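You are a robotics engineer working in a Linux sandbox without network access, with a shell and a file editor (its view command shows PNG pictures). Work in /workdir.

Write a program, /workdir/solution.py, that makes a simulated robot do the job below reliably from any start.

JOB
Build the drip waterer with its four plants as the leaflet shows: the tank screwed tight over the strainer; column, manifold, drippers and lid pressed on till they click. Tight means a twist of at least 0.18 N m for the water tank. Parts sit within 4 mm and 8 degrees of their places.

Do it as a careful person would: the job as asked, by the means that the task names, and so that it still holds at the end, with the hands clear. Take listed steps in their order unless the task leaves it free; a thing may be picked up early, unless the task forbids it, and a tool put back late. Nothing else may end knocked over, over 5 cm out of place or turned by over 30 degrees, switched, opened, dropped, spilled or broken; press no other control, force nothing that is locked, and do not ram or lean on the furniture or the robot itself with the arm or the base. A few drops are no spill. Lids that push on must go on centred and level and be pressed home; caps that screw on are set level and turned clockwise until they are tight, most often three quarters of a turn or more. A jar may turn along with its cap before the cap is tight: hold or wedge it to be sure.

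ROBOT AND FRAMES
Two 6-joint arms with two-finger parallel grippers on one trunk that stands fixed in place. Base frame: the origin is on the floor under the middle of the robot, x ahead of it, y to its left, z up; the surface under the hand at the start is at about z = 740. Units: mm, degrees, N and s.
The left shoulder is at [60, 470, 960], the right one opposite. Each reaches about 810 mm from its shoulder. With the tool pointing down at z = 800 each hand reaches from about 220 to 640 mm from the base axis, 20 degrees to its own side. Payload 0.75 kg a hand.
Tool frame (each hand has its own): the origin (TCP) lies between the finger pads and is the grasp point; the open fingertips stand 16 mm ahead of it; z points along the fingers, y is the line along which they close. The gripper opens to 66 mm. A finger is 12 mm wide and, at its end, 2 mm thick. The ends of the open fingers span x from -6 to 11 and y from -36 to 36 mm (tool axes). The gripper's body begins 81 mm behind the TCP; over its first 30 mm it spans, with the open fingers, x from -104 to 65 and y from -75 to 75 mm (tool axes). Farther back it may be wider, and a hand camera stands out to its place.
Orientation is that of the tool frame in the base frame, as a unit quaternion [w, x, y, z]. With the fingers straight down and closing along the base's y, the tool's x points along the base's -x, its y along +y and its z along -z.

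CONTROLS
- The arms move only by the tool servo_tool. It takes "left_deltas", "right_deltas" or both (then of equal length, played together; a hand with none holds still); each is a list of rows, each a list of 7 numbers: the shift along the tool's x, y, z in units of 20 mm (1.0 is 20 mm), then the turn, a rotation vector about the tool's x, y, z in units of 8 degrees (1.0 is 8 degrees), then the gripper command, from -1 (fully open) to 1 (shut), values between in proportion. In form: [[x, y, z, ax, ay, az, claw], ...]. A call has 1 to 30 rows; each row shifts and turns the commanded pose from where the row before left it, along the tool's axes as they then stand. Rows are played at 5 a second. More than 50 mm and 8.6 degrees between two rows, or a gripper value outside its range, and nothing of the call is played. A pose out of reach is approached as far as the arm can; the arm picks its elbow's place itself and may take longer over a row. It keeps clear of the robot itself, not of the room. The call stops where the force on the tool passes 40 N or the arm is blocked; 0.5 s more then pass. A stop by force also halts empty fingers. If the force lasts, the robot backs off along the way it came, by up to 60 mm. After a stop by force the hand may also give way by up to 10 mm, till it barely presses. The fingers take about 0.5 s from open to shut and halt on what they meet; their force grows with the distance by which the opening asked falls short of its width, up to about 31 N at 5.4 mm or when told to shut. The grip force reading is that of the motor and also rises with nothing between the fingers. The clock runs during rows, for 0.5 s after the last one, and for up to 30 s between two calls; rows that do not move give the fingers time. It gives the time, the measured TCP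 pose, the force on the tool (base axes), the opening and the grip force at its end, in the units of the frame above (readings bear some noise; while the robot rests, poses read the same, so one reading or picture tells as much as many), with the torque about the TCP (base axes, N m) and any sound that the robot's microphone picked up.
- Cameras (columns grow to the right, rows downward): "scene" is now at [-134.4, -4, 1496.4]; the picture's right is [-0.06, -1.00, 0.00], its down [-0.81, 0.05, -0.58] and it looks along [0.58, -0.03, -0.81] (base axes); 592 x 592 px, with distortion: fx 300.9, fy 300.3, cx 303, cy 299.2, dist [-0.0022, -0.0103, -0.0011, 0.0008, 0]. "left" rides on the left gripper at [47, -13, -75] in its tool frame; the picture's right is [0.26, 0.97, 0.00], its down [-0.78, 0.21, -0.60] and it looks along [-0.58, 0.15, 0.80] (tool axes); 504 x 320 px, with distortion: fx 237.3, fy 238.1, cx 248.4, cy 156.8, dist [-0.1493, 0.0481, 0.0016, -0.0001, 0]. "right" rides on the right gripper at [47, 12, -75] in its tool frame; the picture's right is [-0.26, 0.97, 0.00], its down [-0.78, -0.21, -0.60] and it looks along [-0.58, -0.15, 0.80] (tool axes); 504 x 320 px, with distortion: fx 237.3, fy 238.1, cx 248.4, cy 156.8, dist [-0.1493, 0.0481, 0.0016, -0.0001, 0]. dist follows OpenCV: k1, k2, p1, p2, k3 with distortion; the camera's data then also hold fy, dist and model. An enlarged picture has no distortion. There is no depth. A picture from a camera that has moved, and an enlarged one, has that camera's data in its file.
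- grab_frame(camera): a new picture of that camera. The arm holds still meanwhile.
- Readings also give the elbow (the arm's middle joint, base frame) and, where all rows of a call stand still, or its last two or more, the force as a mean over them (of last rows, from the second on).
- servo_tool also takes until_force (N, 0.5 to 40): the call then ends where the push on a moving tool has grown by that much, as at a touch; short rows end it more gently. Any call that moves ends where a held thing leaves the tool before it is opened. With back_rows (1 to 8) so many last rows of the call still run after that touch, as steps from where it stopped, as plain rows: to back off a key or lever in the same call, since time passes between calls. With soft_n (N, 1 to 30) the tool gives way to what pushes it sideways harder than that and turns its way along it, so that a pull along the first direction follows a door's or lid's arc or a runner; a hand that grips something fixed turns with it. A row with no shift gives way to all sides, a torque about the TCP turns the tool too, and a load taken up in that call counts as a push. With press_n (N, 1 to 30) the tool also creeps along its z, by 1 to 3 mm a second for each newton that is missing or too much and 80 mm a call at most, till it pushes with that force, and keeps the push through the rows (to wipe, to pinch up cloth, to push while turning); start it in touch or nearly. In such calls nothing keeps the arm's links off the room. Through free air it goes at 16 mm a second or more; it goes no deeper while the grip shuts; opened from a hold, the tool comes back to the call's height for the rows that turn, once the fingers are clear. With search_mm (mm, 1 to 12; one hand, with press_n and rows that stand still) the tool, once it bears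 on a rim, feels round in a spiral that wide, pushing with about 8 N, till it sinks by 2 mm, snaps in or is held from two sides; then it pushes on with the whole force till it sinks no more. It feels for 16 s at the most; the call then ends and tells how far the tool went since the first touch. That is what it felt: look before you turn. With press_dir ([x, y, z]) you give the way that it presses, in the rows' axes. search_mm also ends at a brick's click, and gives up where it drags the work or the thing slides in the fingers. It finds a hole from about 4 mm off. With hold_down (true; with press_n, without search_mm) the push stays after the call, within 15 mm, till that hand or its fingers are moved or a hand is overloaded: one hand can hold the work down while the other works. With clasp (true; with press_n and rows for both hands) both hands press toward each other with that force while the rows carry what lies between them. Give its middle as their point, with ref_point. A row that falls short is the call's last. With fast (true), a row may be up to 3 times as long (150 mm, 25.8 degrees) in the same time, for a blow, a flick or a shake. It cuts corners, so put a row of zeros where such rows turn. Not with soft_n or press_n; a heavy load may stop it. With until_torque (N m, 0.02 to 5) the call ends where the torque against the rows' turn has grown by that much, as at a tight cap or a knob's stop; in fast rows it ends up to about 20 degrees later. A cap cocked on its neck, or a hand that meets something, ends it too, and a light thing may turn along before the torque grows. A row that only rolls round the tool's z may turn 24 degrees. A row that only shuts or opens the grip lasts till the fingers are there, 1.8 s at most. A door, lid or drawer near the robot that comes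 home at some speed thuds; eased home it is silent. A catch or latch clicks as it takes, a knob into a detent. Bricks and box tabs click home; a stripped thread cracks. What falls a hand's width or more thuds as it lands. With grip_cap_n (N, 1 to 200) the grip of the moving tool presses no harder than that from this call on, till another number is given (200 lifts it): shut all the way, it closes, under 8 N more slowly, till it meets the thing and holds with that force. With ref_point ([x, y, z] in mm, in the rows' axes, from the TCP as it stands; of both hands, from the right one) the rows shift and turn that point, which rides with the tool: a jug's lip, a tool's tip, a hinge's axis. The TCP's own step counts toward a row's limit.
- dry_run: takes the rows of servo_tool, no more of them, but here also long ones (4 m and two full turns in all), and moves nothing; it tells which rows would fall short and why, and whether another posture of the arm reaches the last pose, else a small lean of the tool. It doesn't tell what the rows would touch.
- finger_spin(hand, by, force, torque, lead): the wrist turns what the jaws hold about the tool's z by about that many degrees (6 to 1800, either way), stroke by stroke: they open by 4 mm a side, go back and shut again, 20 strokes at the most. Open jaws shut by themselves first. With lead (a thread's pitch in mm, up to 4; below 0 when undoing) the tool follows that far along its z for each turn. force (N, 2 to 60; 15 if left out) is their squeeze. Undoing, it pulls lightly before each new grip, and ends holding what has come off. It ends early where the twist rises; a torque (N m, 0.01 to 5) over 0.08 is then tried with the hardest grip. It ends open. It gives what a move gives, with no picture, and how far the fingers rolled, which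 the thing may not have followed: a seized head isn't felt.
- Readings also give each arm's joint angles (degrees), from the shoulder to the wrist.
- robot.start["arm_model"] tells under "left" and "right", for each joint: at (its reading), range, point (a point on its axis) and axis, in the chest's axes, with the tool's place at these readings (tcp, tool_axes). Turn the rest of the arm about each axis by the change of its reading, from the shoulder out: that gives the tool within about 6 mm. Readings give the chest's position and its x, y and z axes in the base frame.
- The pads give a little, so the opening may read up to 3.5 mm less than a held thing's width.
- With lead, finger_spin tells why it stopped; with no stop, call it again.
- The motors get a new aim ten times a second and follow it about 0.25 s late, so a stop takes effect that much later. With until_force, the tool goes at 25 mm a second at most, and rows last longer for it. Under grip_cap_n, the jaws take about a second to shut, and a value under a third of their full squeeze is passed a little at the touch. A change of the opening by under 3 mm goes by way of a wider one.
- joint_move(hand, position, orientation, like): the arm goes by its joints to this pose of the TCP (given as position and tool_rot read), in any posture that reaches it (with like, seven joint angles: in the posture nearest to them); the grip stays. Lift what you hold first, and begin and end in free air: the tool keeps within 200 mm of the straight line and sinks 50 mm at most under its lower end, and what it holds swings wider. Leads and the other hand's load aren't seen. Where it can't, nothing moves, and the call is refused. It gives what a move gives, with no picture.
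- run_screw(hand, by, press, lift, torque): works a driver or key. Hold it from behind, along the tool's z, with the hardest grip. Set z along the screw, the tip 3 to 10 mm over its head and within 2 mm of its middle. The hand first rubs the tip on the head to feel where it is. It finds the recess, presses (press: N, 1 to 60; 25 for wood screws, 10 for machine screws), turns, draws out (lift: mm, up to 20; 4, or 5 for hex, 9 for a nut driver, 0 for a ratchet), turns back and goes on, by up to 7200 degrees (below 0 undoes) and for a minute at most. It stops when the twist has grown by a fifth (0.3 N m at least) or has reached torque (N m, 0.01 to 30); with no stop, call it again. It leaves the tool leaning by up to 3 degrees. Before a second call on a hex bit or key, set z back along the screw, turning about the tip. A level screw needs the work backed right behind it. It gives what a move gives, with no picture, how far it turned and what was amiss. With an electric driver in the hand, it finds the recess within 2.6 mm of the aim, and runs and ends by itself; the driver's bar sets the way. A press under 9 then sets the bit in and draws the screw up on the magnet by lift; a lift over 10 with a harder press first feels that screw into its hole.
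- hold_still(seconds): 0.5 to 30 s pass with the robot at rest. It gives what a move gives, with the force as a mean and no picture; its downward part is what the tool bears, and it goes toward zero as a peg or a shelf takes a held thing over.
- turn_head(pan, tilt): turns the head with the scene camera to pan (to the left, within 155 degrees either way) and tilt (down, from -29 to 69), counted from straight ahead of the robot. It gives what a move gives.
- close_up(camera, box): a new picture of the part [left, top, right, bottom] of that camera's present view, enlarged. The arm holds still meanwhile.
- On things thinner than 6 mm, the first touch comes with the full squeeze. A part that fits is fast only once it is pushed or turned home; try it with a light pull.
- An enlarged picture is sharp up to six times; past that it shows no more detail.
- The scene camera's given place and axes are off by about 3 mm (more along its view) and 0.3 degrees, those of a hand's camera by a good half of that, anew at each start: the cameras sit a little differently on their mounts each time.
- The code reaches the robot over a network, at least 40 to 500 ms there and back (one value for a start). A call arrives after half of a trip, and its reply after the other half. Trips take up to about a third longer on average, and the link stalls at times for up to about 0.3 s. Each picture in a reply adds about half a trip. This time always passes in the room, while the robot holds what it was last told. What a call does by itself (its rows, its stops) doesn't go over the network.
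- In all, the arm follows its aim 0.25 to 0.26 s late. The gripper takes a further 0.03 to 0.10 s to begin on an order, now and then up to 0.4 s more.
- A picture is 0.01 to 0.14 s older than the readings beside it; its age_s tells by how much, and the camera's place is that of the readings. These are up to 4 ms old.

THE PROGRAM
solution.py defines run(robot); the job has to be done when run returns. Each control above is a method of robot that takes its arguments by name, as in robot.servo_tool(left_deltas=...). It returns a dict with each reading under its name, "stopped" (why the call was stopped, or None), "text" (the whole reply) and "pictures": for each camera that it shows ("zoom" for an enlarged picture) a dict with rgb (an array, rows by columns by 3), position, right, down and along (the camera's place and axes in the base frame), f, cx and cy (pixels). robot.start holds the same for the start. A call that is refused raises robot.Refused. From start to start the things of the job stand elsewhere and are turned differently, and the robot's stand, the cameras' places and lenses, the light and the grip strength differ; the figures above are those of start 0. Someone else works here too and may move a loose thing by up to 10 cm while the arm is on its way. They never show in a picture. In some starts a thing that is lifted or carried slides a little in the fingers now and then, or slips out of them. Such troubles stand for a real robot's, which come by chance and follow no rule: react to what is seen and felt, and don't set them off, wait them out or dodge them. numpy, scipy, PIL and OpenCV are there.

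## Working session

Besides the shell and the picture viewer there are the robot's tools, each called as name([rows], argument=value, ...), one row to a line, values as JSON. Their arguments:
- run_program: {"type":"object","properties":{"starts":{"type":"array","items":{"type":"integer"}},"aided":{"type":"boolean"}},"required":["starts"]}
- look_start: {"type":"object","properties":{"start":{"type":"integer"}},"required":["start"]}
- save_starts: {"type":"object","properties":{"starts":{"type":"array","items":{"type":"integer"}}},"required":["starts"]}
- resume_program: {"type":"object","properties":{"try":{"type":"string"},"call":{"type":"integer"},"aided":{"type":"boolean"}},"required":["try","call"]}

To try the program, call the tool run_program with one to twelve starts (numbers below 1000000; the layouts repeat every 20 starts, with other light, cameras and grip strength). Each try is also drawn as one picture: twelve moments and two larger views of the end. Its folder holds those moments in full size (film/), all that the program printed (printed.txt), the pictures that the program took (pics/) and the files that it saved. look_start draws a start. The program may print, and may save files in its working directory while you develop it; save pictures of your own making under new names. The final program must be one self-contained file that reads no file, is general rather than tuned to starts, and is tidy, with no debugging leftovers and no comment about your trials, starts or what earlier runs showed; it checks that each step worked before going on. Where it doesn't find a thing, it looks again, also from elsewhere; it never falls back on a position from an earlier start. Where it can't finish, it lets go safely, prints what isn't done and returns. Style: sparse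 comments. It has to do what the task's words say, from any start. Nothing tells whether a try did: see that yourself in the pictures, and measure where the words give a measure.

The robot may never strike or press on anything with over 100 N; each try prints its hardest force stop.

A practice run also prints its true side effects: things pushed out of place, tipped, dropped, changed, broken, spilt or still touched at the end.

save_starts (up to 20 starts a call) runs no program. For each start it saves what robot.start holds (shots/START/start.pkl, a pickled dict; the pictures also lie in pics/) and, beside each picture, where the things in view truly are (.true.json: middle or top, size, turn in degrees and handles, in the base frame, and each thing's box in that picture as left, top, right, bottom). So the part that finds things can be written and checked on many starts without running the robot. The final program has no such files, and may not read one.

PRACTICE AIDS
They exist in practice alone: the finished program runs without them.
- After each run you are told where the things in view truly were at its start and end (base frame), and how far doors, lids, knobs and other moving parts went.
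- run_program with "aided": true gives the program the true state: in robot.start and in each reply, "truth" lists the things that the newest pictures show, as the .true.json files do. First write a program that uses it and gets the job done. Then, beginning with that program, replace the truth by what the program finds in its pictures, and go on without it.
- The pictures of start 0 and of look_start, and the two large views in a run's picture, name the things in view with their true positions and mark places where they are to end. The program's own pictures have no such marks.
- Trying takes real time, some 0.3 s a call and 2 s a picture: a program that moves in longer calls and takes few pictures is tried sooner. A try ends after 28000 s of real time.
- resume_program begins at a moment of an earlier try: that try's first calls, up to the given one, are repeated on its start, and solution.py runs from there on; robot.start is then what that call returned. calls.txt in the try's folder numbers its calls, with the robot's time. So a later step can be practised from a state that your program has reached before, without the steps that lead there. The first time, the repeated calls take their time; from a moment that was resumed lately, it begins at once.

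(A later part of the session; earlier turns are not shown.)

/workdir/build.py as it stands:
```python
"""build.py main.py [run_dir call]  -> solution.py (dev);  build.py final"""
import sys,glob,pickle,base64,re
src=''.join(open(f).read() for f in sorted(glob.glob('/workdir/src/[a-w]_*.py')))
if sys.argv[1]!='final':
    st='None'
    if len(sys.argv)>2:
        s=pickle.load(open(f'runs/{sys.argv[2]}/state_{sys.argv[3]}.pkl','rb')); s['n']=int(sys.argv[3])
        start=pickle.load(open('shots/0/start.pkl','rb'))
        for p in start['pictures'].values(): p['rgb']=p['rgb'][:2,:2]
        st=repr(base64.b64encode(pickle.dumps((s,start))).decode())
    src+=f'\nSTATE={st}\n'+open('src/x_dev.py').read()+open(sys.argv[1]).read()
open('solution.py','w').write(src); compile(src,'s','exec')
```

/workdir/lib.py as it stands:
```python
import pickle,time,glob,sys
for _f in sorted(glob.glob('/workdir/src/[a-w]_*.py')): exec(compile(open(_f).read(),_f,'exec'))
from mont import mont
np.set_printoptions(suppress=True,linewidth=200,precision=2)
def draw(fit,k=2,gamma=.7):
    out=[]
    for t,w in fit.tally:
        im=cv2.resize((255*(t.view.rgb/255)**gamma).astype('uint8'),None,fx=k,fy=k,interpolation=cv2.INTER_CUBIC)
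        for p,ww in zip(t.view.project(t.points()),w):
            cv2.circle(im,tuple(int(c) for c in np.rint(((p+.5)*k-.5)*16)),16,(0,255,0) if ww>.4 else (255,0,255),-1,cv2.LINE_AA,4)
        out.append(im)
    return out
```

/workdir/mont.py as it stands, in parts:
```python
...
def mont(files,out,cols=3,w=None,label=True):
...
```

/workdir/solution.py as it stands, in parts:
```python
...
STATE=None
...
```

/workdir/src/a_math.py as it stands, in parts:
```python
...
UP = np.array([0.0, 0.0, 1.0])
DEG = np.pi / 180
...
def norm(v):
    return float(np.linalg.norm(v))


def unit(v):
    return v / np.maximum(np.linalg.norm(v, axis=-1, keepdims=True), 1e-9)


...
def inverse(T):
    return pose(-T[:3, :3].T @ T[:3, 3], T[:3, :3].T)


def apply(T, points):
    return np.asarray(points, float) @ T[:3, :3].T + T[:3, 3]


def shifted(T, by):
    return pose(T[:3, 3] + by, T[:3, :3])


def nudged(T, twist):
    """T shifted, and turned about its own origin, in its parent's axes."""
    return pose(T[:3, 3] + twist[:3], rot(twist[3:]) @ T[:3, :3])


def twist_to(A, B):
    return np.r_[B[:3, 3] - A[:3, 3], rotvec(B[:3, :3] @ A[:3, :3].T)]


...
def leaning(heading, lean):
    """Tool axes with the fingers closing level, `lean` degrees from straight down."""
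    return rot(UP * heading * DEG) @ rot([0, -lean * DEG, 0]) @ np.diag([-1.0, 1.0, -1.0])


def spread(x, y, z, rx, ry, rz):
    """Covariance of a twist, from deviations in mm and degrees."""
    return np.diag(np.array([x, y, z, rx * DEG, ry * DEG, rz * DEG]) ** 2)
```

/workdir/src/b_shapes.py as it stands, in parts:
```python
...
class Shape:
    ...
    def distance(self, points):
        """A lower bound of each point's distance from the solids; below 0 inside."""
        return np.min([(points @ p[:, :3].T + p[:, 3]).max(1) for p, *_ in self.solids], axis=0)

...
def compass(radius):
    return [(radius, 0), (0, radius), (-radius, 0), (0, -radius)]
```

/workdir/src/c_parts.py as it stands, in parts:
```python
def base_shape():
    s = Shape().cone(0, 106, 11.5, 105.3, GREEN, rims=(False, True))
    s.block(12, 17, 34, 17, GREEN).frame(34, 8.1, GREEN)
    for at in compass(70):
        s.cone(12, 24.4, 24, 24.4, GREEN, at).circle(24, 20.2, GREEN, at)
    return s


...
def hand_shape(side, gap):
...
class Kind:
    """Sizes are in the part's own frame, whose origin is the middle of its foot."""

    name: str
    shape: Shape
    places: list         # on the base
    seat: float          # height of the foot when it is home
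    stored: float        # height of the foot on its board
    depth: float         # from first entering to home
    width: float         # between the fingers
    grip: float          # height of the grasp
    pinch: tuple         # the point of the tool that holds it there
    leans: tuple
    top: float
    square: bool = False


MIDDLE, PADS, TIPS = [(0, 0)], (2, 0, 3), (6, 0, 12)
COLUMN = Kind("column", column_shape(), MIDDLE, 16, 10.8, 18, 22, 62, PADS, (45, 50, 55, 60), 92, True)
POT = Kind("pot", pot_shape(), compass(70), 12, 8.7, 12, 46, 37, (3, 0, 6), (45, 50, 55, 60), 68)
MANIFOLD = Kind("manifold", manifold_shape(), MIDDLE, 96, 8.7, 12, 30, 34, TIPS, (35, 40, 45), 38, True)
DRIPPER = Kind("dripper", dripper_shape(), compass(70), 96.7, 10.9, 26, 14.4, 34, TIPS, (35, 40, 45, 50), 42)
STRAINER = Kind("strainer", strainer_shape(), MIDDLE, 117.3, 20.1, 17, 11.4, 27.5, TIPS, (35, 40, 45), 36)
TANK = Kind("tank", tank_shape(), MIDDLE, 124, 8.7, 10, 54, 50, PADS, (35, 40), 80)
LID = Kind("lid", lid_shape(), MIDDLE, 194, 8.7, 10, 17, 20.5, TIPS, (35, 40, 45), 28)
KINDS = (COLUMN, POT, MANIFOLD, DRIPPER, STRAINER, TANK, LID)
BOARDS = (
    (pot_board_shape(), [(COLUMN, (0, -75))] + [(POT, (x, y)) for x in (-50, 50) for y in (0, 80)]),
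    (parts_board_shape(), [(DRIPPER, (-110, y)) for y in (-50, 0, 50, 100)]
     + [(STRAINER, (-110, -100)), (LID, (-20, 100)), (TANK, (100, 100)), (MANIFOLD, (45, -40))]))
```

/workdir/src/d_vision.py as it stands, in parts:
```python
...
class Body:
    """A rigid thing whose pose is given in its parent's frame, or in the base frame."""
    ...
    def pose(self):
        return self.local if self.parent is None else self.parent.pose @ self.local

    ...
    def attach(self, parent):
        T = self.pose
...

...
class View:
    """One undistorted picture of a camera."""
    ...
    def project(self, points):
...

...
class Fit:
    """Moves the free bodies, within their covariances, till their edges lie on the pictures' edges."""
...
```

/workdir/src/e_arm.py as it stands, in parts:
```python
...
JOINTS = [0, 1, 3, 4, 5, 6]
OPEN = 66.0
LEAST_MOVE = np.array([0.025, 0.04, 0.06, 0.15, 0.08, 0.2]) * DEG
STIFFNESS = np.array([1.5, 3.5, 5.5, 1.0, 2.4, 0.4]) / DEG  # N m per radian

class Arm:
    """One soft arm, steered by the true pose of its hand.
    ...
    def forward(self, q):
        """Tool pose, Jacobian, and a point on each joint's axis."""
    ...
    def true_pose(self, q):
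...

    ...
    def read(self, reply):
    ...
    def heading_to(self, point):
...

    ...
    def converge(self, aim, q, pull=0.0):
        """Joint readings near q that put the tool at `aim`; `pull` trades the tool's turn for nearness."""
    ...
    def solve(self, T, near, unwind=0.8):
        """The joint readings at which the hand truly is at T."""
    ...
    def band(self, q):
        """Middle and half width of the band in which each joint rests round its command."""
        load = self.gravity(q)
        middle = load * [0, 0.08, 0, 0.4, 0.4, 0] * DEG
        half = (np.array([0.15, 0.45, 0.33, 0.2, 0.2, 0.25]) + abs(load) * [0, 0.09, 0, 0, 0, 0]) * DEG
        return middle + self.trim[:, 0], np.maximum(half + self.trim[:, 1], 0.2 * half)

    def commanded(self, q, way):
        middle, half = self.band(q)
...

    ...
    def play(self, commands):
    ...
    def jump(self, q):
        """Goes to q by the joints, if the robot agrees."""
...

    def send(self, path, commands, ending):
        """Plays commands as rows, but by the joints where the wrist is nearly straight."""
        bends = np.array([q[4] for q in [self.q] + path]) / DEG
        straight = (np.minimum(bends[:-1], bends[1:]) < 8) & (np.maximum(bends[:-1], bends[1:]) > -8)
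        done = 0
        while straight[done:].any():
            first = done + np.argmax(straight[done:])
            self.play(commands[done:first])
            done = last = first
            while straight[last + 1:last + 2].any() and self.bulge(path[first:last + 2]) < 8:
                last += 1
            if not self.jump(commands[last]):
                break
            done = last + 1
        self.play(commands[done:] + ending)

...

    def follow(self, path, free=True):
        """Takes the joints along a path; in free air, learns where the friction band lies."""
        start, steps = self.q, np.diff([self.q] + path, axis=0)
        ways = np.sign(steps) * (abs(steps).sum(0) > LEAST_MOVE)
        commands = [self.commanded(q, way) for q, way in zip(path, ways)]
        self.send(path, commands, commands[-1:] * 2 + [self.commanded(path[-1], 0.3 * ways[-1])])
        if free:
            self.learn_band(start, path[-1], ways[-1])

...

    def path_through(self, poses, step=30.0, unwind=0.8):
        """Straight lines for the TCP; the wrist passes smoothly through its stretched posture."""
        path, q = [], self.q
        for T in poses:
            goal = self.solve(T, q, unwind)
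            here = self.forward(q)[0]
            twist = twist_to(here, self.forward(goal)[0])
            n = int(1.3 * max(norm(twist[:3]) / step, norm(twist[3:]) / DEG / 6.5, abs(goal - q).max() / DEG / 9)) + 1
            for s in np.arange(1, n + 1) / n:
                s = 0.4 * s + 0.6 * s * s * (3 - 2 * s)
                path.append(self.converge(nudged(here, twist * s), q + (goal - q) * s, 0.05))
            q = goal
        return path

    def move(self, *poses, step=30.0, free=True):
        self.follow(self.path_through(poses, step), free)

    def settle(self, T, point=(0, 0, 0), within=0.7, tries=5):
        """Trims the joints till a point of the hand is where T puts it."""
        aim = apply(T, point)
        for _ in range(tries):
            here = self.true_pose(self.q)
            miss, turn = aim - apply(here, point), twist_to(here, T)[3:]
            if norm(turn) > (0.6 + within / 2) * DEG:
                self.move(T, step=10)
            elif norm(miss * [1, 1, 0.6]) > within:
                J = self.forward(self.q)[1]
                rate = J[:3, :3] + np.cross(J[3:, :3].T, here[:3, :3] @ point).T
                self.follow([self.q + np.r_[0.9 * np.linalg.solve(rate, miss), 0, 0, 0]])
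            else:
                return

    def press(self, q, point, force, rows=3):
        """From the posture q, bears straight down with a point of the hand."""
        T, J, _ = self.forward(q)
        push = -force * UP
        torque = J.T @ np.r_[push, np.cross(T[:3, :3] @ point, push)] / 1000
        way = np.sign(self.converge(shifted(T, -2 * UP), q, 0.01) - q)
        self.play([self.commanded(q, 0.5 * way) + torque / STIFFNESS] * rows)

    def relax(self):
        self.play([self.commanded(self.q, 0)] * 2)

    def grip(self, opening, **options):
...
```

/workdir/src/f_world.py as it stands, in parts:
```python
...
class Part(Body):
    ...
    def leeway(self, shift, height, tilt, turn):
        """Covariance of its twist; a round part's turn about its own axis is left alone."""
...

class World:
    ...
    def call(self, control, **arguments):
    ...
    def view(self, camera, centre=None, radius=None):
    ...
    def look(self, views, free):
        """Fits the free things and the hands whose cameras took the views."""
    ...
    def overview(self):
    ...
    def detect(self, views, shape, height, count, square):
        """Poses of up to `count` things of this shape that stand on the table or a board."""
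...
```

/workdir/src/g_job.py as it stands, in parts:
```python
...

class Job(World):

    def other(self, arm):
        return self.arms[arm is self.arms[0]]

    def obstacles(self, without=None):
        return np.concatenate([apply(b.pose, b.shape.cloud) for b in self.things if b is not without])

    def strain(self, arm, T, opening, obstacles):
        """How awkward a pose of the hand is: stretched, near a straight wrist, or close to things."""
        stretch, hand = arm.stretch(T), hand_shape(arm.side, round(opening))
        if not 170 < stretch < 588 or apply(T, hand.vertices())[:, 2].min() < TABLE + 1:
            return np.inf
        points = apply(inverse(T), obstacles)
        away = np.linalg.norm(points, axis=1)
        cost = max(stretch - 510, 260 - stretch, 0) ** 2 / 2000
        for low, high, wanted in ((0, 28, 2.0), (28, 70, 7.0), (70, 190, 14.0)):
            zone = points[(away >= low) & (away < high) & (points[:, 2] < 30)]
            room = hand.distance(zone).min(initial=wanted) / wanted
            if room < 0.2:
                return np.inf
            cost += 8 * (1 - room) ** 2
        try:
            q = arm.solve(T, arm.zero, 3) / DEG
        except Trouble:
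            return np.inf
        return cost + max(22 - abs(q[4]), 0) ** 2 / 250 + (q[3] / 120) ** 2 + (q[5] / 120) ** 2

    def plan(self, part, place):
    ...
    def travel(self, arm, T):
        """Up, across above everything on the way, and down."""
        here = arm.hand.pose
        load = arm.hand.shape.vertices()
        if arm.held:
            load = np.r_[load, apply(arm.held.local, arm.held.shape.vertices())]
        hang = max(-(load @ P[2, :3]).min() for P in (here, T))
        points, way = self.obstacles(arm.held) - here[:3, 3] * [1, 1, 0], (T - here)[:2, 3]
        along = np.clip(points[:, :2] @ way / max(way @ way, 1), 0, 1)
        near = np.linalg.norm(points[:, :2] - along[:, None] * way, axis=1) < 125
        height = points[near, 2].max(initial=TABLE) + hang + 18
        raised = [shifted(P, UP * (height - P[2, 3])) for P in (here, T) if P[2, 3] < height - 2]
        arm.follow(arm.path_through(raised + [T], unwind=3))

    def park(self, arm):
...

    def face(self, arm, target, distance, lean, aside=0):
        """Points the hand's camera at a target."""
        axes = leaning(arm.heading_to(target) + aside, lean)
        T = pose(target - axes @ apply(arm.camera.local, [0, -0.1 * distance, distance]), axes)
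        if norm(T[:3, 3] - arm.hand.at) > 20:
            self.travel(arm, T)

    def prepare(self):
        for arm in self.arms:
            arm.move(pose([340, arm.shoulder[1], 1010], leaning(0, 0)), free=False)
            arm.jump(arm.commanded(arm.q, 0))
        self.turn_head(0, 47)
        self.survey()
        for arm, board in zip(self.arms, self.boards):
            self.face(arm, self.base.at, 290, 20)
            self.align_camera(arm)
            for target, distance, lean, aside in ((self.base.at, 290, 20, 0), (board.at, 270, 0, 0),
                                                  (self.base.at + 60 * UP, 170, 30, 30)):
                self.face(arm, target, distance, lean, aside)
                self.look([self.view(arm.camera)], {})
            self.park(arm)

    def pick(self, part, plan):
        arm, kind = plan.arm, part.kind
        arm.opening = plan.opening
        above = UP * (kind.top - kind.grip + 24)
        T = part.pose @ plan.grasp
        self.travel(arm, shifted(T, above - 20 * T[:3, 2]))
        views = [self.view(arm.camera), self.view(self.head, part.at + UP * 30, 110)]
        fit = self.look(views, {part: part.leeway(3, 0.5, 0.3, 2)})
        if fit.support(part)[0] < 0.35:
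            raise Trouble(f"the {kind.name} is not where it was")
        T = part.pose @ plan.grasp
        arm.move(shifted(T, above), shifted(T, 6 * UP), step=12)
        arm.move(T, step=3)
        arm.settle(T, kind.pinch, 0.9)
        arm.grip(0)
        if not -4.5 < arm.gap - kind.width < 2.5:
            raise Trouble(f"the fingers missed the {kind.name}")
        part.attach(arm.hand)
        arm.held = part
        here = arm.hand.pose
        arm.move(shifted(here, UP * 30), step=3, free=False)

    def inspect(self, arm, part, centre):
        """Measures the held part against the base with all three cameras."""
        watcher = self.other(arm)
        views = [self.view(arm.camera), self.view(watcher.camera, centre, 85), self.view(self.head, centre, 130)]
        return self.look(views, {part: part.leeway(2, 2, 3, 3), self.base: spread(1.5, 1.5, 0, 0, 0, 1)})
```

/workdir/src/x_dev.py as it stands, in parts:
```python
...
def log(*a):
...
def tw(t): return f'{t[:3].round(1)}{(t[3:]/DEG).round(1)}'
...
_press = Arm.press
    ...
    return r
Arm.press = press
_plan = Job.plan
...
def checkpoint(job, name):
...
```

View /workdir/v/a.png

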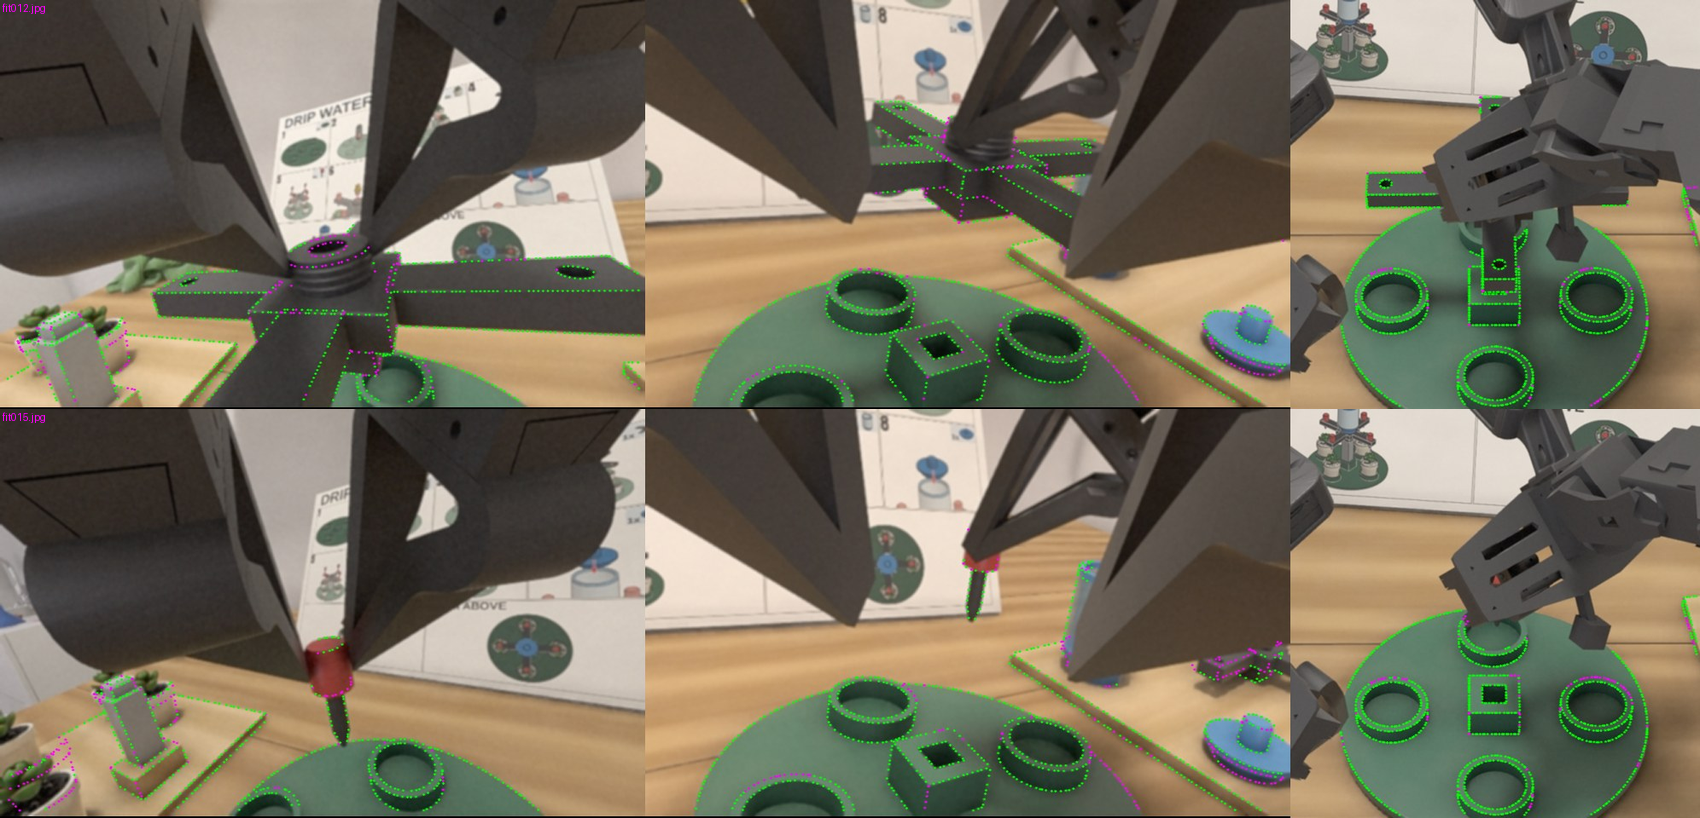

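```bash
cd /workdir && python - <<'E'
s=open('src/e_arm.py').read()
s=s.replace('load * [0, 0.08, 0, 0.4, 0.4, 0]','load * [0, 0.195, 0.11, 0.6, 0.35, 0]')
s=s.replace('np.array([0.15, 0.45, 0.33, 0.2, 0.2, 0.25]) + abs(load) * [0, 0.09, 0, 0, 0, 0]','np.array([0.14, 0.6, 0.15, 0.18, 0.24, 0.22]) + abs(load) * [0, 0.075, 0.09, 0, 0, 0]')
a=s.index('    def send(self'); b=s.index('    def follow(self')
s=s[:a]+s[b:]
s=s.replace('''        self.send(path, commands, commands[-1:] * 2 + [self.commanded(path[-1], 0.3 * ways[-1])])
''','''        done = 0
        # Rows cannot take the wrist through its straight posture.
        for k in np.flatnonzero(np.diff(np.sign([q[4] for q in [start] + path]))):
            self.play(commands[done:k])
            done = k + self.jump(commands[k])
        self.play(commands[done:] + commands[-1:] * 2 + [self.commanded(path[-1], 0.3 * ways[-1])])
''')
a=s.index('    def path_through'); b=s.index('    def move(self')
s=s[:a]+'''    def bent(self, q):
        """The posture q with its wrist kept off straight, and its TCP where it was."""
        if abs(q[4]) >= LEAST_BEND:
            return q
        aim, q = self.forward(q)[0][:3, 3], np.r_[q[:4], np.copysign(LEAST_BEND, q[4]), q[5]]
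        for _ in range(4):
            T, J, _ = self.forward(q)
            q[:3] += np.linalg.solve(J[:3, :3], aim - T[:3, 3])
        return q

    def path_through(self, poses, step=30.0, unwind=0.8):
        """Joint postures along straight lines of the TCP."""
        path, q = [], self.q
        for T in poses:
            goal = self.solve(T, q, unwind)
            here = self.forward(q)[0]
            twist = twist_to(here, self.forward(goal)[0])
            n = int(1.3 * max(norm(twist[:3]) / step, norm(twist[3:]) / DEG / 6.5, abs(goal - q).max() / DEG / 9)) + 1
            for s in np.arange(1, n + 1) / n:
                s = 0.4 * s + 0.6 * s * s * (3 - 2 * s)
                path.append(self.bent(self.converge(nudged(here, twist * s), q + (goal - q) * s, 0.05)))
            q = goal
        return path

'''+s[b:]
s=s.replace('OPEN = 66.0\n','OPEN = 66.0\nLEAST_BEND = 7 * DEG\n')
open('src/e_arm.py','w').write(s)

s=open('src/g_job.py').read()
s=s.replace('''            q = arm.solve(T, arm.zero, 3) / DEG
        except Trouble:
            return np.inf
        return cost + max(22 - abs(q[4]), 0) ** 2 / 250 + (q[3] / 120) ** 2 + (q[5] / 120) ** 2
''','''            q = arm.solve(T, arm.zero, 50)
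            lifted = arm.solve(shifted(T, 35 * UP), q)
        except Trouble:
            return np.inf
        bend = min(abs(q[4]), lifted[4] * np.sign(q[4])) / DEG
        swing = (lifted[3] - q[3]) / DEG
        return cost + max(22 - bend, 0) ** 2 / 80 + 30 * (bend < 9) + (swing / 20) ** 2 + (q[3] ** 2 + q[5] ** 2) / 4
''').replace('unwind=3','unwind=50')
a=s.index('    def inspect(')
s=s[:a]+'''    def inspect(self, part, plan, wide):
        """Measures the held part against the base with both hands' cameras."""
        centre = apply(self.base.pose @ plan.seat, UP * part.kind.top / 2)
        views = [self.view(plan.arm.camera), self.view(self.other(plan.arm).camera, centre, 85)]
        if wide:
            views.append(self.view(self.head, self.base.at + 40 * UP, 130))
        return self.look(views, {part: part.leeway(2, 2, 3, 3), self.base: spread(1.5, 1.5, 0, 0, 0, 1)})

    def aim(self, part, plan, height):
        return shifted(self.base.pose @ plan.seat, UP * height) @ inverse(part.local)

    def offset(self, part, plan):
        return twist_to(self.base.pose @ plan.seat, part.pose)

    def align(self, part, plan):
        arm, clear = plan.arm, part.kind.depth + 4
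        self.travel(arm, self.aim(part, plan, clear + 12))
        for attempt in range(5):
            self.inspect(part, plan, attempt == 0)
            off = self.offset(part, plan)
            if attempt and norm(off[:2]) < 1.5 and norm(off[3:]) < 1.5 * DEG:
                break
            arm.move(self.aim(part, plan, clear), step=4)
            arm.settle(self.aim(part, plan, clear), part.local[:3, 3])
        arm.settle(self.aim(part, plan, self.offset(part, plan)[2]), part.local[:3, 3])

    def lower(self, part, plan):
        arm = plan.arm
        for height in np.linspace(part.kind.depth - 4, 0, int(part.kind.depth / 8) + 1):
            arm.move(self.aim(part, plan, height), step=2, free=False)


'''
open('src/g_job.py','w').write(s)
s=open('src/c_parts.py').read()
s=s.replace('(35, 40, 45, 50), 42','(25, 30, 35, 40, 45, 50, 55), 42').replace('TIPS, (35, 40, 45)','TIPS, (25, 30, 35, 40, 45, 50, 55)').replace('PADS, (35, 40)','PADS, (30, 35, 40)').replace('MIDDLE, 96,','MIDDLE, 95.7,').replace('96.7','96.4').replace('117.3','117')
open('src/c_parts.py','w').write(s)
E
cat > m2.py <<'E'
def main(job):
    global KEEP
    KEEP = True
    if not STATE: job.prepare()
    for kind in KINDS[:5]:
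      sh = job.arms[kind not in (POT, COLUMN)].shoulder
      for place in sorted(kind.places, key=lambda p: -norm(apply(job.base.pose, [*p, 0]) - sh)):
        if any(p.kind is kind and p.place == place for p in job.parts): continue
        job.call('hold_still', seconds=.5); checkpoint(job, kind.name)
        part = min([p for p in job.parts if p.kind is kind and p.place is None], key=lambda p: norm(p.at - sh))
        plan = job.plan(part, place); arm = plan.arm
        job.face(job.other(arm), job.base.at + UP * (kind.seat + kind.top / 2), 270, 33)
        try: job.pick(part, plan)
        except Trouble as e:
            log(e); job.park(arm)
            rest = [p for p in job.parts if p.kind is kind and p.place is None]
            Ts = [T for T in job.detect(job.overview(), kind.shape, kind.stored, 4, kind.square) if norm(T[:3,3] - job.base.at) > 110]
            log([T[:3,3] for T in Ts])
            for p, T in zip(rest, Ts): p.local = T
            plan = job.plan(part, place); job.pick(part, plan)
        job.align(part, plan); log('aligned', tw(job.offset(part, plan)))
        job.lower(part, plan); log('lowered', tw(job.offset(part, plan)))
        job.inspect(part, plan, False); log('seen', tw(job.offset(part, plan)))
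        q = arm.q; job.heard = ''
        for F in (3, 6, 9, 12, 16, 20, 25) if kind in (COLUMN, MANIFOLD, DRIPPER) else (2,):
            arm.press(q, kind.pinch, F)
            if 'click' in job.heard: break
        arm.relax(); log('pressed', tw(job.offset(part, plan)))
        arm.grip(plan.opening); part.attach(job.base); arm.held = None; part.place = place
        arm.move(shifted(arm.hand.pose, UP * (kind.top - kind.grip + 24)), step=8)
        job.inspect(part, plan, True); log('RESULT', kind.name, tw(job.offset(part, plan)))
    job.call('hold_still', seconds=.5); checkpoint(job, 'tank')
E
python build.py m2.py; cat > lg.sh <<'E'
#!/bin/bash
# lg.sh rundir [grep-pattern] [width]
grep -E "${2:-.}" runs/$1/log.txt | sed 's/  */ /g; s/\[ /[/g; s/ \]/]/g; s/\. / /g; s/\.\]/]/g; s/-0 /0 /g; s/-0\]/0]/g' | cut -c1-${3:-200}
E
chmod +x lg.sh
```

```text
(no output)
```

run_program(starts=[0])

```text
start 0: the program ran to its end; ended at 180 s after 91 calls; force stops 0; side effects: drip pot1 is still touched; picture: runs/010_start0/film.png
truly, at the start (base frame, mm): potted jade plant middle [479.0, 347.0, 783.0], turned -89.0 degrees; potted jade plant middle [480.0, 267.0, 783.0], turned -89.0 degrees; potted jade plant middle [579.0, 348.0, 783.0], turned -89.0 degrees; potted jade plant middle [580.0, 268.0, 783.0], turned -89.0 degrees; yellow strainer middle [411.0, -424.0, 778.0], turned -84.0 degrees; square column middle [531.0, 192.0, 797.0], turned -89.0 degrees; cross manifold middle [558.0, -348.0, 768.0], turned -84.0 degrees; red dripper middle [390.0, -225.0, 772.0], turned -84.0 degrees; red dripper middle [395.0, -275.0, 772.0], turned -84.0 degrees; red dripper middle [400.0, -324.0, 772.0], turned -84.0 degrees; red dripper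 middle [405.0, -374.0, 772.0], turned -84.0 degrees; water tank middle [599.0, -203.0, 789.0], turned -84.0 degrees; tank lid middle [479.0, -216.0, 763.0], turned -84.0 degrees; waterer parts board middle [510.0, -313.0, 758.0], turned -84.0 degrees; waterer base middle [525.0, -15.0, 757.0], turned -90.0 degrees; waterer pot board middle [530.0, 267.0, 754.0], turned -89.0 degrees
truly, at the end (base frame, mm): potted jade plant middle [528.0, -86.0, 836.0], turned -89.0 degrees; potted jade plant middle [480.0, 267.0, 783.0], turned -89.0 degrees; potted jade plant middle [579.0, 348.0, 783.0], turned -89.0 degrees; potted jade plant middle [580.0, 268.0, 783.0], turned -89.0 degrees; yellow strainer middle [411.0, -424.0, 778.0], turned -84.0 degrees; square column middle [525.0, -15.0, 802.0], turned -179.0 degrees; cross manifold middle [558.0, -348.0, 768.0], turned -84.0 degrees; red dripper middle [390.0, -225.0, 772.0], turned -84.0 degrees; red dripper middle [395.0, -275.0, 772.0], turned -84.0 degrees; red dripper middle [400.0, -324.0, 772.0], turned -84.0 degrees; red dripper middle [405.0, -374.0, 772.0], turned -84.0 degrees; water tank middle [599.0, -203.0, 789.0], turned -84.0 degrees; tank lid middle [479.0, -216.0, 763.0], turned -84.0 degrees; waterer base middle [525.0, -15.0, 757.0], turned -90.0 degrees; waterer parts board middle [510.0, -313.0, 758.0], turned -84.0 degrees; waterer leaflet middle [839.0, -10.0, 873.0], turned -96.0 degrees
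, unwind=50))
    ~~~~~~~~~~^^^^^^^^^^^^^^^^^^^^^^^^^^^^^^^^^^^^^^^^^^^
  File "solution.py", line 1238, in follow
    try: return _follow(self, path, *a, **k)
                ~~~~~~~^^^^^^^^^^^^^^^^^^^^^
  File "solution.py", line 813, in follow
    self.play(commands[done:] + commands[-1:] * 2 + [self.commanded(path[-1], 0.3 * ways[-1])])
    ~~~~~~~~~^^^^^^^^^^^^^^^^^^^^^^^^^^^^^^^^^^^^^^^^^^^^^^^^^^^^^^^^^^^^^^^^^^^^^^^^^^^^^^^^^^
  File "solution.py", line 787, in play
    raise Trouble(f"the {self.side} arm was stopped on its way")
<run_path>.Trouble: the left arm was stopped on its way
```

```bash
cd /workdir && ./lg.sh 010_start0 . 210 | grep -v '^ ' | tail -n +22
```

```text
[34] mv r 17 [396.1 -108 883.8] err [0 -0.1 -1.2][-0.2 0 0.3] q [48 16 111 -6 20 7] F [2 1 0] gap 66.1
[36] jump 81.3 [-0.19 0.15 0 -0.13 -0.04 0.34 0.15] [34 1 0 133 86 -21 -61]
[37] mv l 18 [512.6 193.2 881.2] err [0 0.4 1.1][0 -0.1 0] q [46 27 110 83 -41 -51] F [-5 7 1] gap 36.0
[39] FIT8 0.3s left:0.80 scene:0.57 | column[-0.2 0.1 0.1][0.1 -0.1 0.4](0.76/119,0.76/10) left hand[1 -2.1 0.1][-0.3 -0.1 -0.4]
[40] mv l 9 [530.5 193.1 823.6] err [0.9 -0.2 1.5][-0.2 -0.2 -0.2] q [44 37 107 74 -42 -41] F [2 -1 2] gap 36.0
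[41] mv l 4 [530.3 194 815] err [0.7 0.6 -1][0 0.1 0] q [44 38 106 73 -42 -40] F [1 -1 0] gap 36.0
[42] mv l 1 [528 194.5 813.9] err [-1.7 1 -2.1][0.2 0.2 0] q [44 38 107 73 -42 -40] F [3 -2 -5] gap 36.0
[43] mv l 1 [529.3 193.1 816.9] err [-0.1 -0.4 1][0 -0.1 0] q [44 38 107 73 -42 -40] F [-5 4 -3] gap 36.0
[45] mv l 13 [528.8 192.7 845] err [-0.8 -0.1 -2.1][-0.1 0.3 -0.1] q [44 33 107 78 -41 -46] F [0 0 -4] gap 21.0
[47] jump 104.0 [0.31 0.32 0 0.74 -1.37 -0.7 1.58] [37 29 0 95 78 7 -82]
[48] mv l 24 [526 -12.6 855] err [0.3 -0.3 -1.2][0.3 0.1 0.1] q [34 56 58 69 49 -96] F [-4 3 0] gap 21.0
[51] FIT9 0.6s left:0.74 right:0.82 scene:0.83 | column[-0.1 -0.3 0.1][1.6 0.2 0.8](0.79/134,0.74/196,0.80/211) base[0.1 0 0][0 0 0](0.88/100,0.85/688,0.84/963) left hand[-0.6 -0.4 -0.2][0 0.1 0] right hand[0.5
[52] mv l 4 [526 -11 842.2] err [0 1 -1.9][0 0 0.1] q [34 56 60 73 46 -100] F [2 -1 0] gap 21.0
[53] mv l 1 [525.3 -12.1 842.8] err [-0.5 -0.3 -1.1][0.1 0.1 0] q [34 56 60 73 46 -99] F [-4 1 -4] gap 21.0
[54] mv l 1 [525.6 -11.4 843.1] err [-0.2 0.6 -0.9][-0.1 0 -0.1] q [34 56 61 73 46 -100] F [5 -4 -6] gap 21.0
[55] mv l 1 [526.1 -11.9 846.8] err [0.5 -0.1 2.8][-0.3 -0.3 0] q [34 56 61 73 46 -100] F [2 -1 -4] gap 21.0
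[56] mv l 1 [525.6 -12.1 844.4] err [0 -0.4 0][-0.2 0 0] q [34 56 61 73 46 -100] F [0 -1 0] gap 21.0
[58] FIT10 0.4s left:0.75 right:0.82 | column[0 -0.1 -0.1][0.1 0.2 0](0.78/134,0.75/189) base[-0.1 0 0][0 0 0](0.82/147,0.85/668) left hand[0.1 -0.1 -0.2][0.1 0 0] right hand[0.1 0 0][0 0 0]
[58] aligned [0.2 -0.4 22.2][-0.1 -0.3 -0.2]
[59] mv l 6 [527.1 -12.7 838.4] err [1.1 -0.7 2.3][-0.2 -0.1 0.3] q [34 57 60 74 46 -101] F [-9 5 1] gap 21.0
[60] mv l 7 [527.8 -13.4 838.1] err [1.9 -1.5 9][-0.9 0 0.3] q [34 57 60 75 46 -101] F [-8 5 5] gap 21.0
[61] mv l 11 [527.6 -14.8 837.5] err [1.7 -2.9 15.4][-1.3 -0.3 0.2] q [34 57 60 76 46 -102] F [-8 6 7] gap 21.0
[61] lowered [2.1 -4.4 15.5][-1.3 -0.3 0.2]
[63] FIT11 0.4s left:0.75 right:0.82 | column[1.3 -1.2 -3.3][-0.6 3.3 -1.5](0.76/137,0.76/178) base[0.2 0 0][0 0 0](0.81/161,0.84/654) left hand[0 0.1 0.2][0.1 0.1 0] right hand[-0.2 0 0.3][0 0 0.1]
[63] seen [0.4 -0.8 16.1][2 1 1.4]
[64] press 3 moved [0 -0.1 0] [0.1 0.1 0.1] F [-3 4 5] [0.17 0.15 0.08] gap 21.0
[65] press 6 moved [-0.1 -0.1 -0.2] [0.1 0.1 0.1] F [2 1 7] [0.22 0.15 -0.23] gap 21.0
[66] press 9 moved [-0.2 0.2 -0.4] [-0.1 -0.1 0] F [1 0 10] [0.28 0.08 0.2] gap 21.0
[67] press 12 moved [-2.3 2.2 -13.5] [1.1 0 -0.5] F [-6 3 7] [-0.38 -0.04 -0.3] gap 21.0
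[68] !! servo_tool None ['heard: snap'] 
[68] press 16 moved [-2.1 2.6 -15.6] [1.4 0 -0.3] F [6 -5 8] [-0.23 0.04 -0.61] gap 21.0
[69] press 20 moved [-1.9 2.6 -15.7] [1.3 0.2 -0.2] F [8 -5 14] [-0.15 -0.02 -0.44] gap 21.0
[70] press 25 moved [-1.8 2.6 -15.8] [1.3 0.1 -0.2] F [2 -2 21] [0.03 -0.05 -0.14] gap 21.0
[71] pressed [-1.5 3.3 0.8][3.2 1 1.3]
[73] mv l 9 [526.5 -12.9 879.6] err [0.5 -0.8 2.6][-0.3 -0.3 -0.1] q [34 53 60 71 47 -96] F [3 -2 -4] gap 36.0
[76] FIT12 0.5s left:0.68 right:0.84 scene:0.84 | column[1.9 -3 -1.1][-3.2 -1.7 -0.9](0.74/124,0.78/167,0.80/170) base[-0.1 0 0][0 0 0](0.00/0,0.87/641,0.85/986) left hand[-0.2 0.4 -0.2][0 0.1 0] right hand[-0.
[76] RESULT column [0.5 0.2 0.2][0.1 -0.5 0.5]
[77] CHECKPOINT pot
[77] PLAN pot left ['[477 349 791] head -20 lean 60 str 270 cost 0.0', '[523 -83 795] head -20 lean 60 str 582 cost 5.6'] 0.9s wall 118
[79] jump 153.8 [-0.1 2.16 0 -0.15 0.22 0.52 -0.13] [33 17 0 122 -7 -21 -5]
[80] mv l 20 [459 353.9 857.5] err [-1.3 -1.3 1.3][-0.1 -0.1 -0.1] q [14 14 145 -9 -41 4] F [3 -3 0] gap 59.8
[82] FIT13 0.3s left:0.73 scene:0.74 | pot[-0.1 -0.1 -0.3][-0.1 -0.1 0](0.96/25,0.73/156) left hand[0.8 -0.7 -0.5][-0.3 0 0]
[83] mv l 9 [474.5 348.8 796.1] err [-1.9 -0.3 -0.9][0.2 0.1 0] q [14 29 140 -6 -51 1] F [-8 1 0] gap 59.8
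[84] mv l 3 [474.7 350.1 788.1] err [-1.7 0.9 -2.9][0.1 0.3 0.1] q [14 31 140 -7 -52 1] F [-4 1 -3] gap 59.8
[85] mv l 1 [476.2 349.6 791.3] err [-0.1 0.3 0.6][-0.1 0.1 0] q [14 30 140 -7 -52 1] F [-2 -1 -2] gap 59.8
[87] mv l 13 [477 349.1 820.4] err [0.4 -0.4 -1.5][0.1 0.1 -0.1] q [14 24 141 -8 -46 3] F [6 -2 -5] gap 44.4
[89] jump 175.7 [-0.14 0.29 0 0.87 -1.01 -0.18 1.38] [39 18 0 107 -45 8 56]
[90] !! servo_tool None ['left hand out of reach, approached as far as the arm can: row 14 (row 14: the arm would meet the other arm; short by 16.0 mm and 0.0 degrees)'] 
[91] jump 180.2 [0.07 1.99 0 0.46 -0.12 -0.11 0.29] [59 60 0 46 -65 35 83]
[91] mv l 27 [526.8 -83.3 846.9] err [3.4 -0.8 23.4][-1 -0.2 0.5] q [59 62 47 -66 35 84] F [2 -6 -4] gap 44.4
[91] Traceback (most recent call last):
<run_path>.Trouble: the left arm was stopped on its way
[91] END wall 140 cpu 12
```

```bash
cd /workdir && cat >> dims.py <<'E'
SHAPES={k.name:k.shape for k in KINDS}; SHAPES['base']=base_shape()
def load_fit(path,search=True):
    d=pickle.load(open(path,'rb')); B={}; free={}; boards=iter(BOARDS); gaps=dict(zip(('left hand','right hand'),d['gaps']))
    for i,name,T,par,cov in d['bodies']:
        sh=next(boards)[0] if name=='board' else hand_shape(name.split()[0],round(gaps[name])) if 'hand' in name else SH[name]() if name in SH else SHAPES.get(name)
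        B[i]=Body(name,sh,T)
        if 'hand' in name: B[i].halo=.5
        if cov is not None: free[B[i]]=cov
    for i,name,T,par,cov in d['bodies']: B[i].parent=B.get(par)
    byname={b.name:b for b in B.values()}
    views=[View(byname[c],{**p,'rgb':cv2.imdecode(p['rgb'],1)}) for c,p in d['views']]
    for v,(c,p) in zip(views,d['views']): v.raw=cv2.imdecode(p['rgb'],1)
    things=[b for b in B.values() if b.shape and 'hand' not in b.name]
    f=Fit([(v,things) for v in views],free,[b for b in B.values() if b.shape],search)
    for v in views: v.blurred={}; v.oriented=v.tints=None
    return f
def crop(f,body,at,r,size=400):
    out=[]
    for v,_ in f.sights:
        c=v.project(apply(body.pose,at)); k=size/2/(v.f*r/norm(apply(body.pose,at)-v.camera.at))
        up=unit(v.project(apply(body.pose,at)+UP)-c); A=k*np.array([[-up[1],up[0]],[-up[0],-up[1]]])
        out.append((255*(cv2.warpAffine(v.raw,np.c_[A,size/2-A@c],(size,size),flags=cv2.INTER_CUBIC)/255)**.55).astype('uint8'))
    return out
E
cat > t10.py <<'E'
from dims import *
A=pose([526.8,-83.3,846.9],leaning(-20,60)); B=pose([396,-108,884],leaning(44,33))
print('clear',hand_shape('left',44).distance(apply(inverse(A)@B,hand_shape('right',66).cloud)).min())
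ims=[]
for p,n in [('010_start0/fit010','column'),('010_start0/fit011','column'),('009_start0/fit009','column'),('009_start0/fit016','dripper')]:
    f=load_fit(f'runs/{p}.pkl'); ims+=crop(f,f.free[0],[0,0,8 if n=='column' else 20],22)[:2]
mont(ims,'v/a.png',4)
E
python t10.py
```

```text
clear -0.9054048058390407
```

View /workdir/v/a.png

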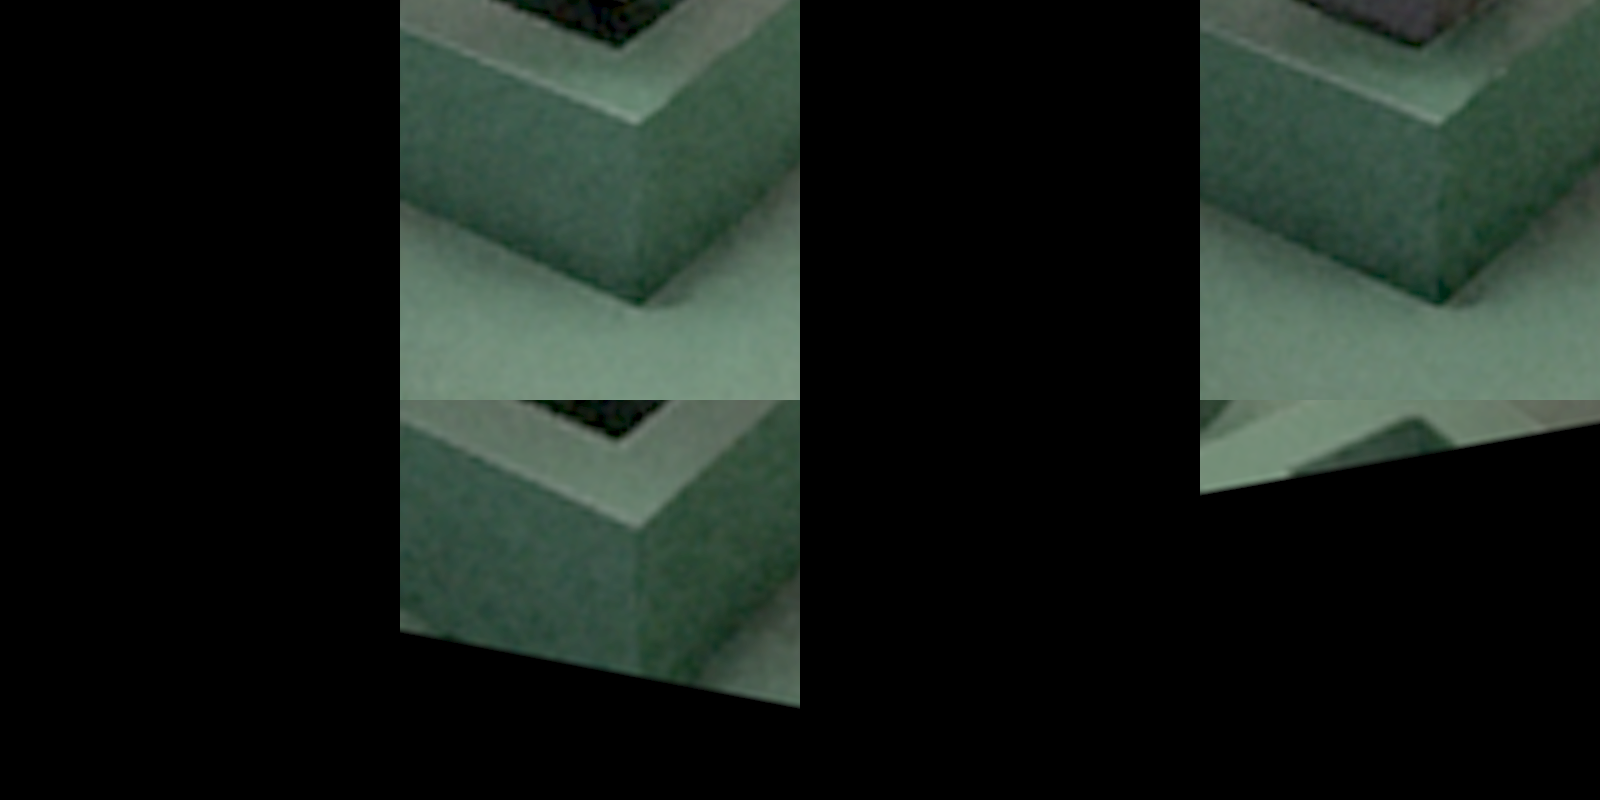

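```bash
cd /workdir && sed -i 's/f.free\[0\]/[b for b in f.free if b.name==n][0]/; s/,22)\[:2\]/,22,330)[n=="column":2]/; s/v\/a.png.,4/v\/a.png'"'"',5/' t10.py && python t10.py
```

```text
clear -0.9054048058390407
```

View /workdir/v/a.png

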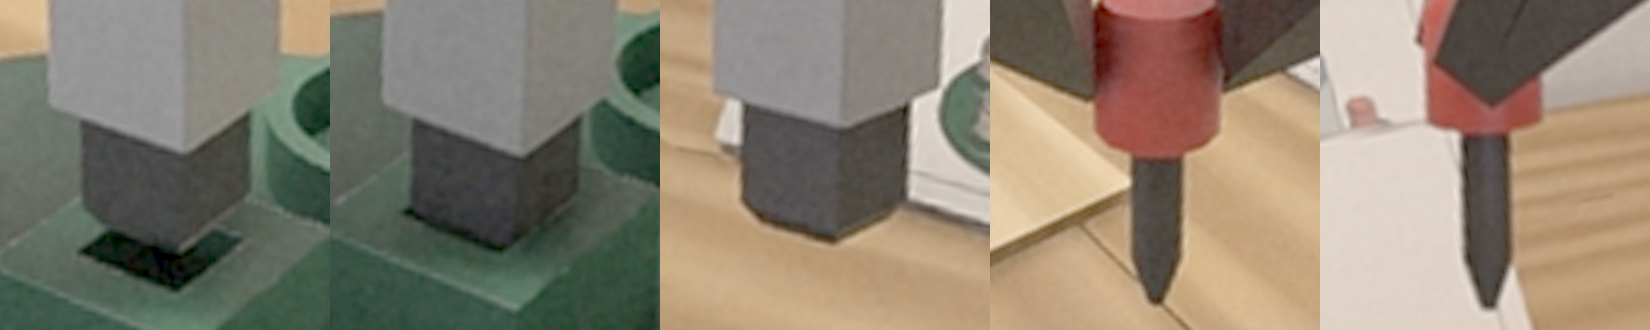

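```bash
cd /workdir && python - <<'E'
s=open('src/e_arm.py').read()
a=s.index('    def press(self'); b=s.index('    def relax(self')
s=s[:a]+'''    def press(self, path, point, force):
        """Follows a path while a point of the hand bears straight down."""
        T, J, _ = self.forward(path[-1])
        push = -force * UP
        torque = J.T @ np.r_[push, np.cross(T[:3, :3] @ point, push)] / 1000
        ways = np.clip(np.diff([self.q] + path, axis=0) / LEAST_MOVE, -1, 1)
        commands = [self.commanded(q, way) + torque / STIFFNESS for q, way in zip(path, ways)]
        self.play(commands + commands[-1:])

'''+s[b:]
s=s.replace('within=0.7, tries=5','within=0.7, height=3.0, tries=5').replace('elif norm(miss * [1, 1, 0.6]) > within:','elif norm(miss[:2]) > within or abs(miss[2]) > height:\n                miss[2] *= abs(miss[2]) > height / 2')
open('src/e_arm.py','w').write(s)

s=open('src/g_job.py').read()
s=s.replace('arm.settle(T, kind.pinch, 0.9)','arm.settle(T, kind.pinch, 1.0, 1.2 if kind.pinch is TIPS else 2.5)')
a=s.index('    def face('); b=s.index('    def prepare(')
s=s[:a]+'''    def watch(self, part, plan):
        """Points the other hand's camera at the part's place, from as near as is safe."""
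        arm, seat = self.other(plan.arm), self.base.pose @ plan.seat
        worker = apply(seat @ plan.grasp, plan.arm.hand.shape.cloud)
        worker = np.concatenate([worker + UP * z for z in (0, 40, 80, 120)])
        for distance in range(250, 400, 20):
            T = facing(arm, apply(seat, UP * part.kind.top / 2), distance, 33)
            if hand_shape(arm.side, OPEN).distance(apply(inverse(T), worker)).min() > 40:
                break
        arm.opening = OPEN
        if norm(T[:3, 3] - arm.hand.at) > 20:
            self.travel(arm, T)

'''+s[b:]
s=s.replace('''class Job(World):
''','''def facing(arm, target, distance, lean, aside=0):
    """The pose in which a hand's camera has the target before it."""
    axes = leaning(arm.heading_to(target) + aside, lean)
    return pose(target - axes @ apply(arm.camera.local, [0, -0.1 * distance, distance]), axes)


class Job(World):
''')
s=s.replace('self.face(arm, self.base.at, 290, 20)','self.travel(arm, facing(arm, self.base.at, 290, 20))').replace('self.face(arm, target, distance, lean, aside)','self.travel(arm, facing(arm, target, distance, lean, aside))')
a=s.index('    def lower(')
s=s[:a]+'''    def lower(self, part, plan):
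        """Feeds the part down its axis, bearing on it and stirring a little wherever it sticks."""
        arm, kind, force, stuck = plan.arm, part.kind, 0.0, False
        self.heard = ""
        while force <= kind.push and "snap" not in self.heard:
            height = self.offset(part, plan)[2]
            T = self.aim(part, plan, max(height - 4, min(height - 1, 0)))
            stir = [shifted(T, [x, y, 0]) for x, y in compass(0.8) if stuck and height > 3]
            arm.press(arm.path_through(stir + [T], 2.5), kind.pinch, force)
            sunk = height - self.offset(part, plan)[2]
            stuck = sunk < 1
            force = force + 2.5 if stuck or height < -3 else max(force - 0.5 * max(sunk - 3, 0), 0)
        arm.relax()


'''
open('src/g_job.py','w').write(s)
s=open('src/c_parts.py').read()
s=s.replace('    top: float\n','    top: float\n    push: float          # the hardest push that it gets, in N\n')
s=s.replace('92, True','92, 23, True').replace('60), 68)','60), 68, 3)').replace('38, True','38, 23, True').replace('55), 42)','55), 42, 18)').replace('55), 36)','55), 36, 5)').replace('40), 80)','40), 80, 3)').replace('55), 28)','55), 28, 23)')
open('src/c_parts.py','w').write(s)
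s=open('src/x_dev.py').read()
a=s.index('def press(self'); b=s.index('Arm.press = press')
s=s[:a]+'''def press(self, path, point, force, *a, **k):
    r = _press(self, path, point, force, *a, **k); q = path[-1]
    log('  press', round(force, 1), 'z', apply(self.hand.pose, point)[2].round(1), 'err', (apply(self.hand.pose, point) - apply(self.true_pose(q), point)).round(1), (twist_to(self.true_pose(q), self.hand.pose)[3:] / DEG).round(1), 'F', self.force.round(0), self.torque[2], 'gap', self.gap)
    return r
'''+s[b:]
open('src/x_dev.py','w').write(s)
s=open('m2.py').read()
s=s.replace('job.face(job.other(arm), job.base.at + UP * (kind.seat + kind.top / 2), 270, 33)','job.watch(part, plan)')
a=s.index("        job.inspect(part, plan, False)"); b=s.index('        arm.grip(plan.opening)')
s=s[:a]+s[b:]
s=s.replace("        job.inspect(part, plan, True); log","        part.local = plan.seat; job.inspect(part, plan, True); log")
open('m2.py','w').write(s)
E
ls runs/010_start0/state*; sed -n '33p' runs/010_start0/calls.txt; python build.py m2.py 010_start0 33
```

```text
runs/010_start0/state_33.pkl
runs/010_start0/state_77.pkl
33 71.0 s hold_still
```

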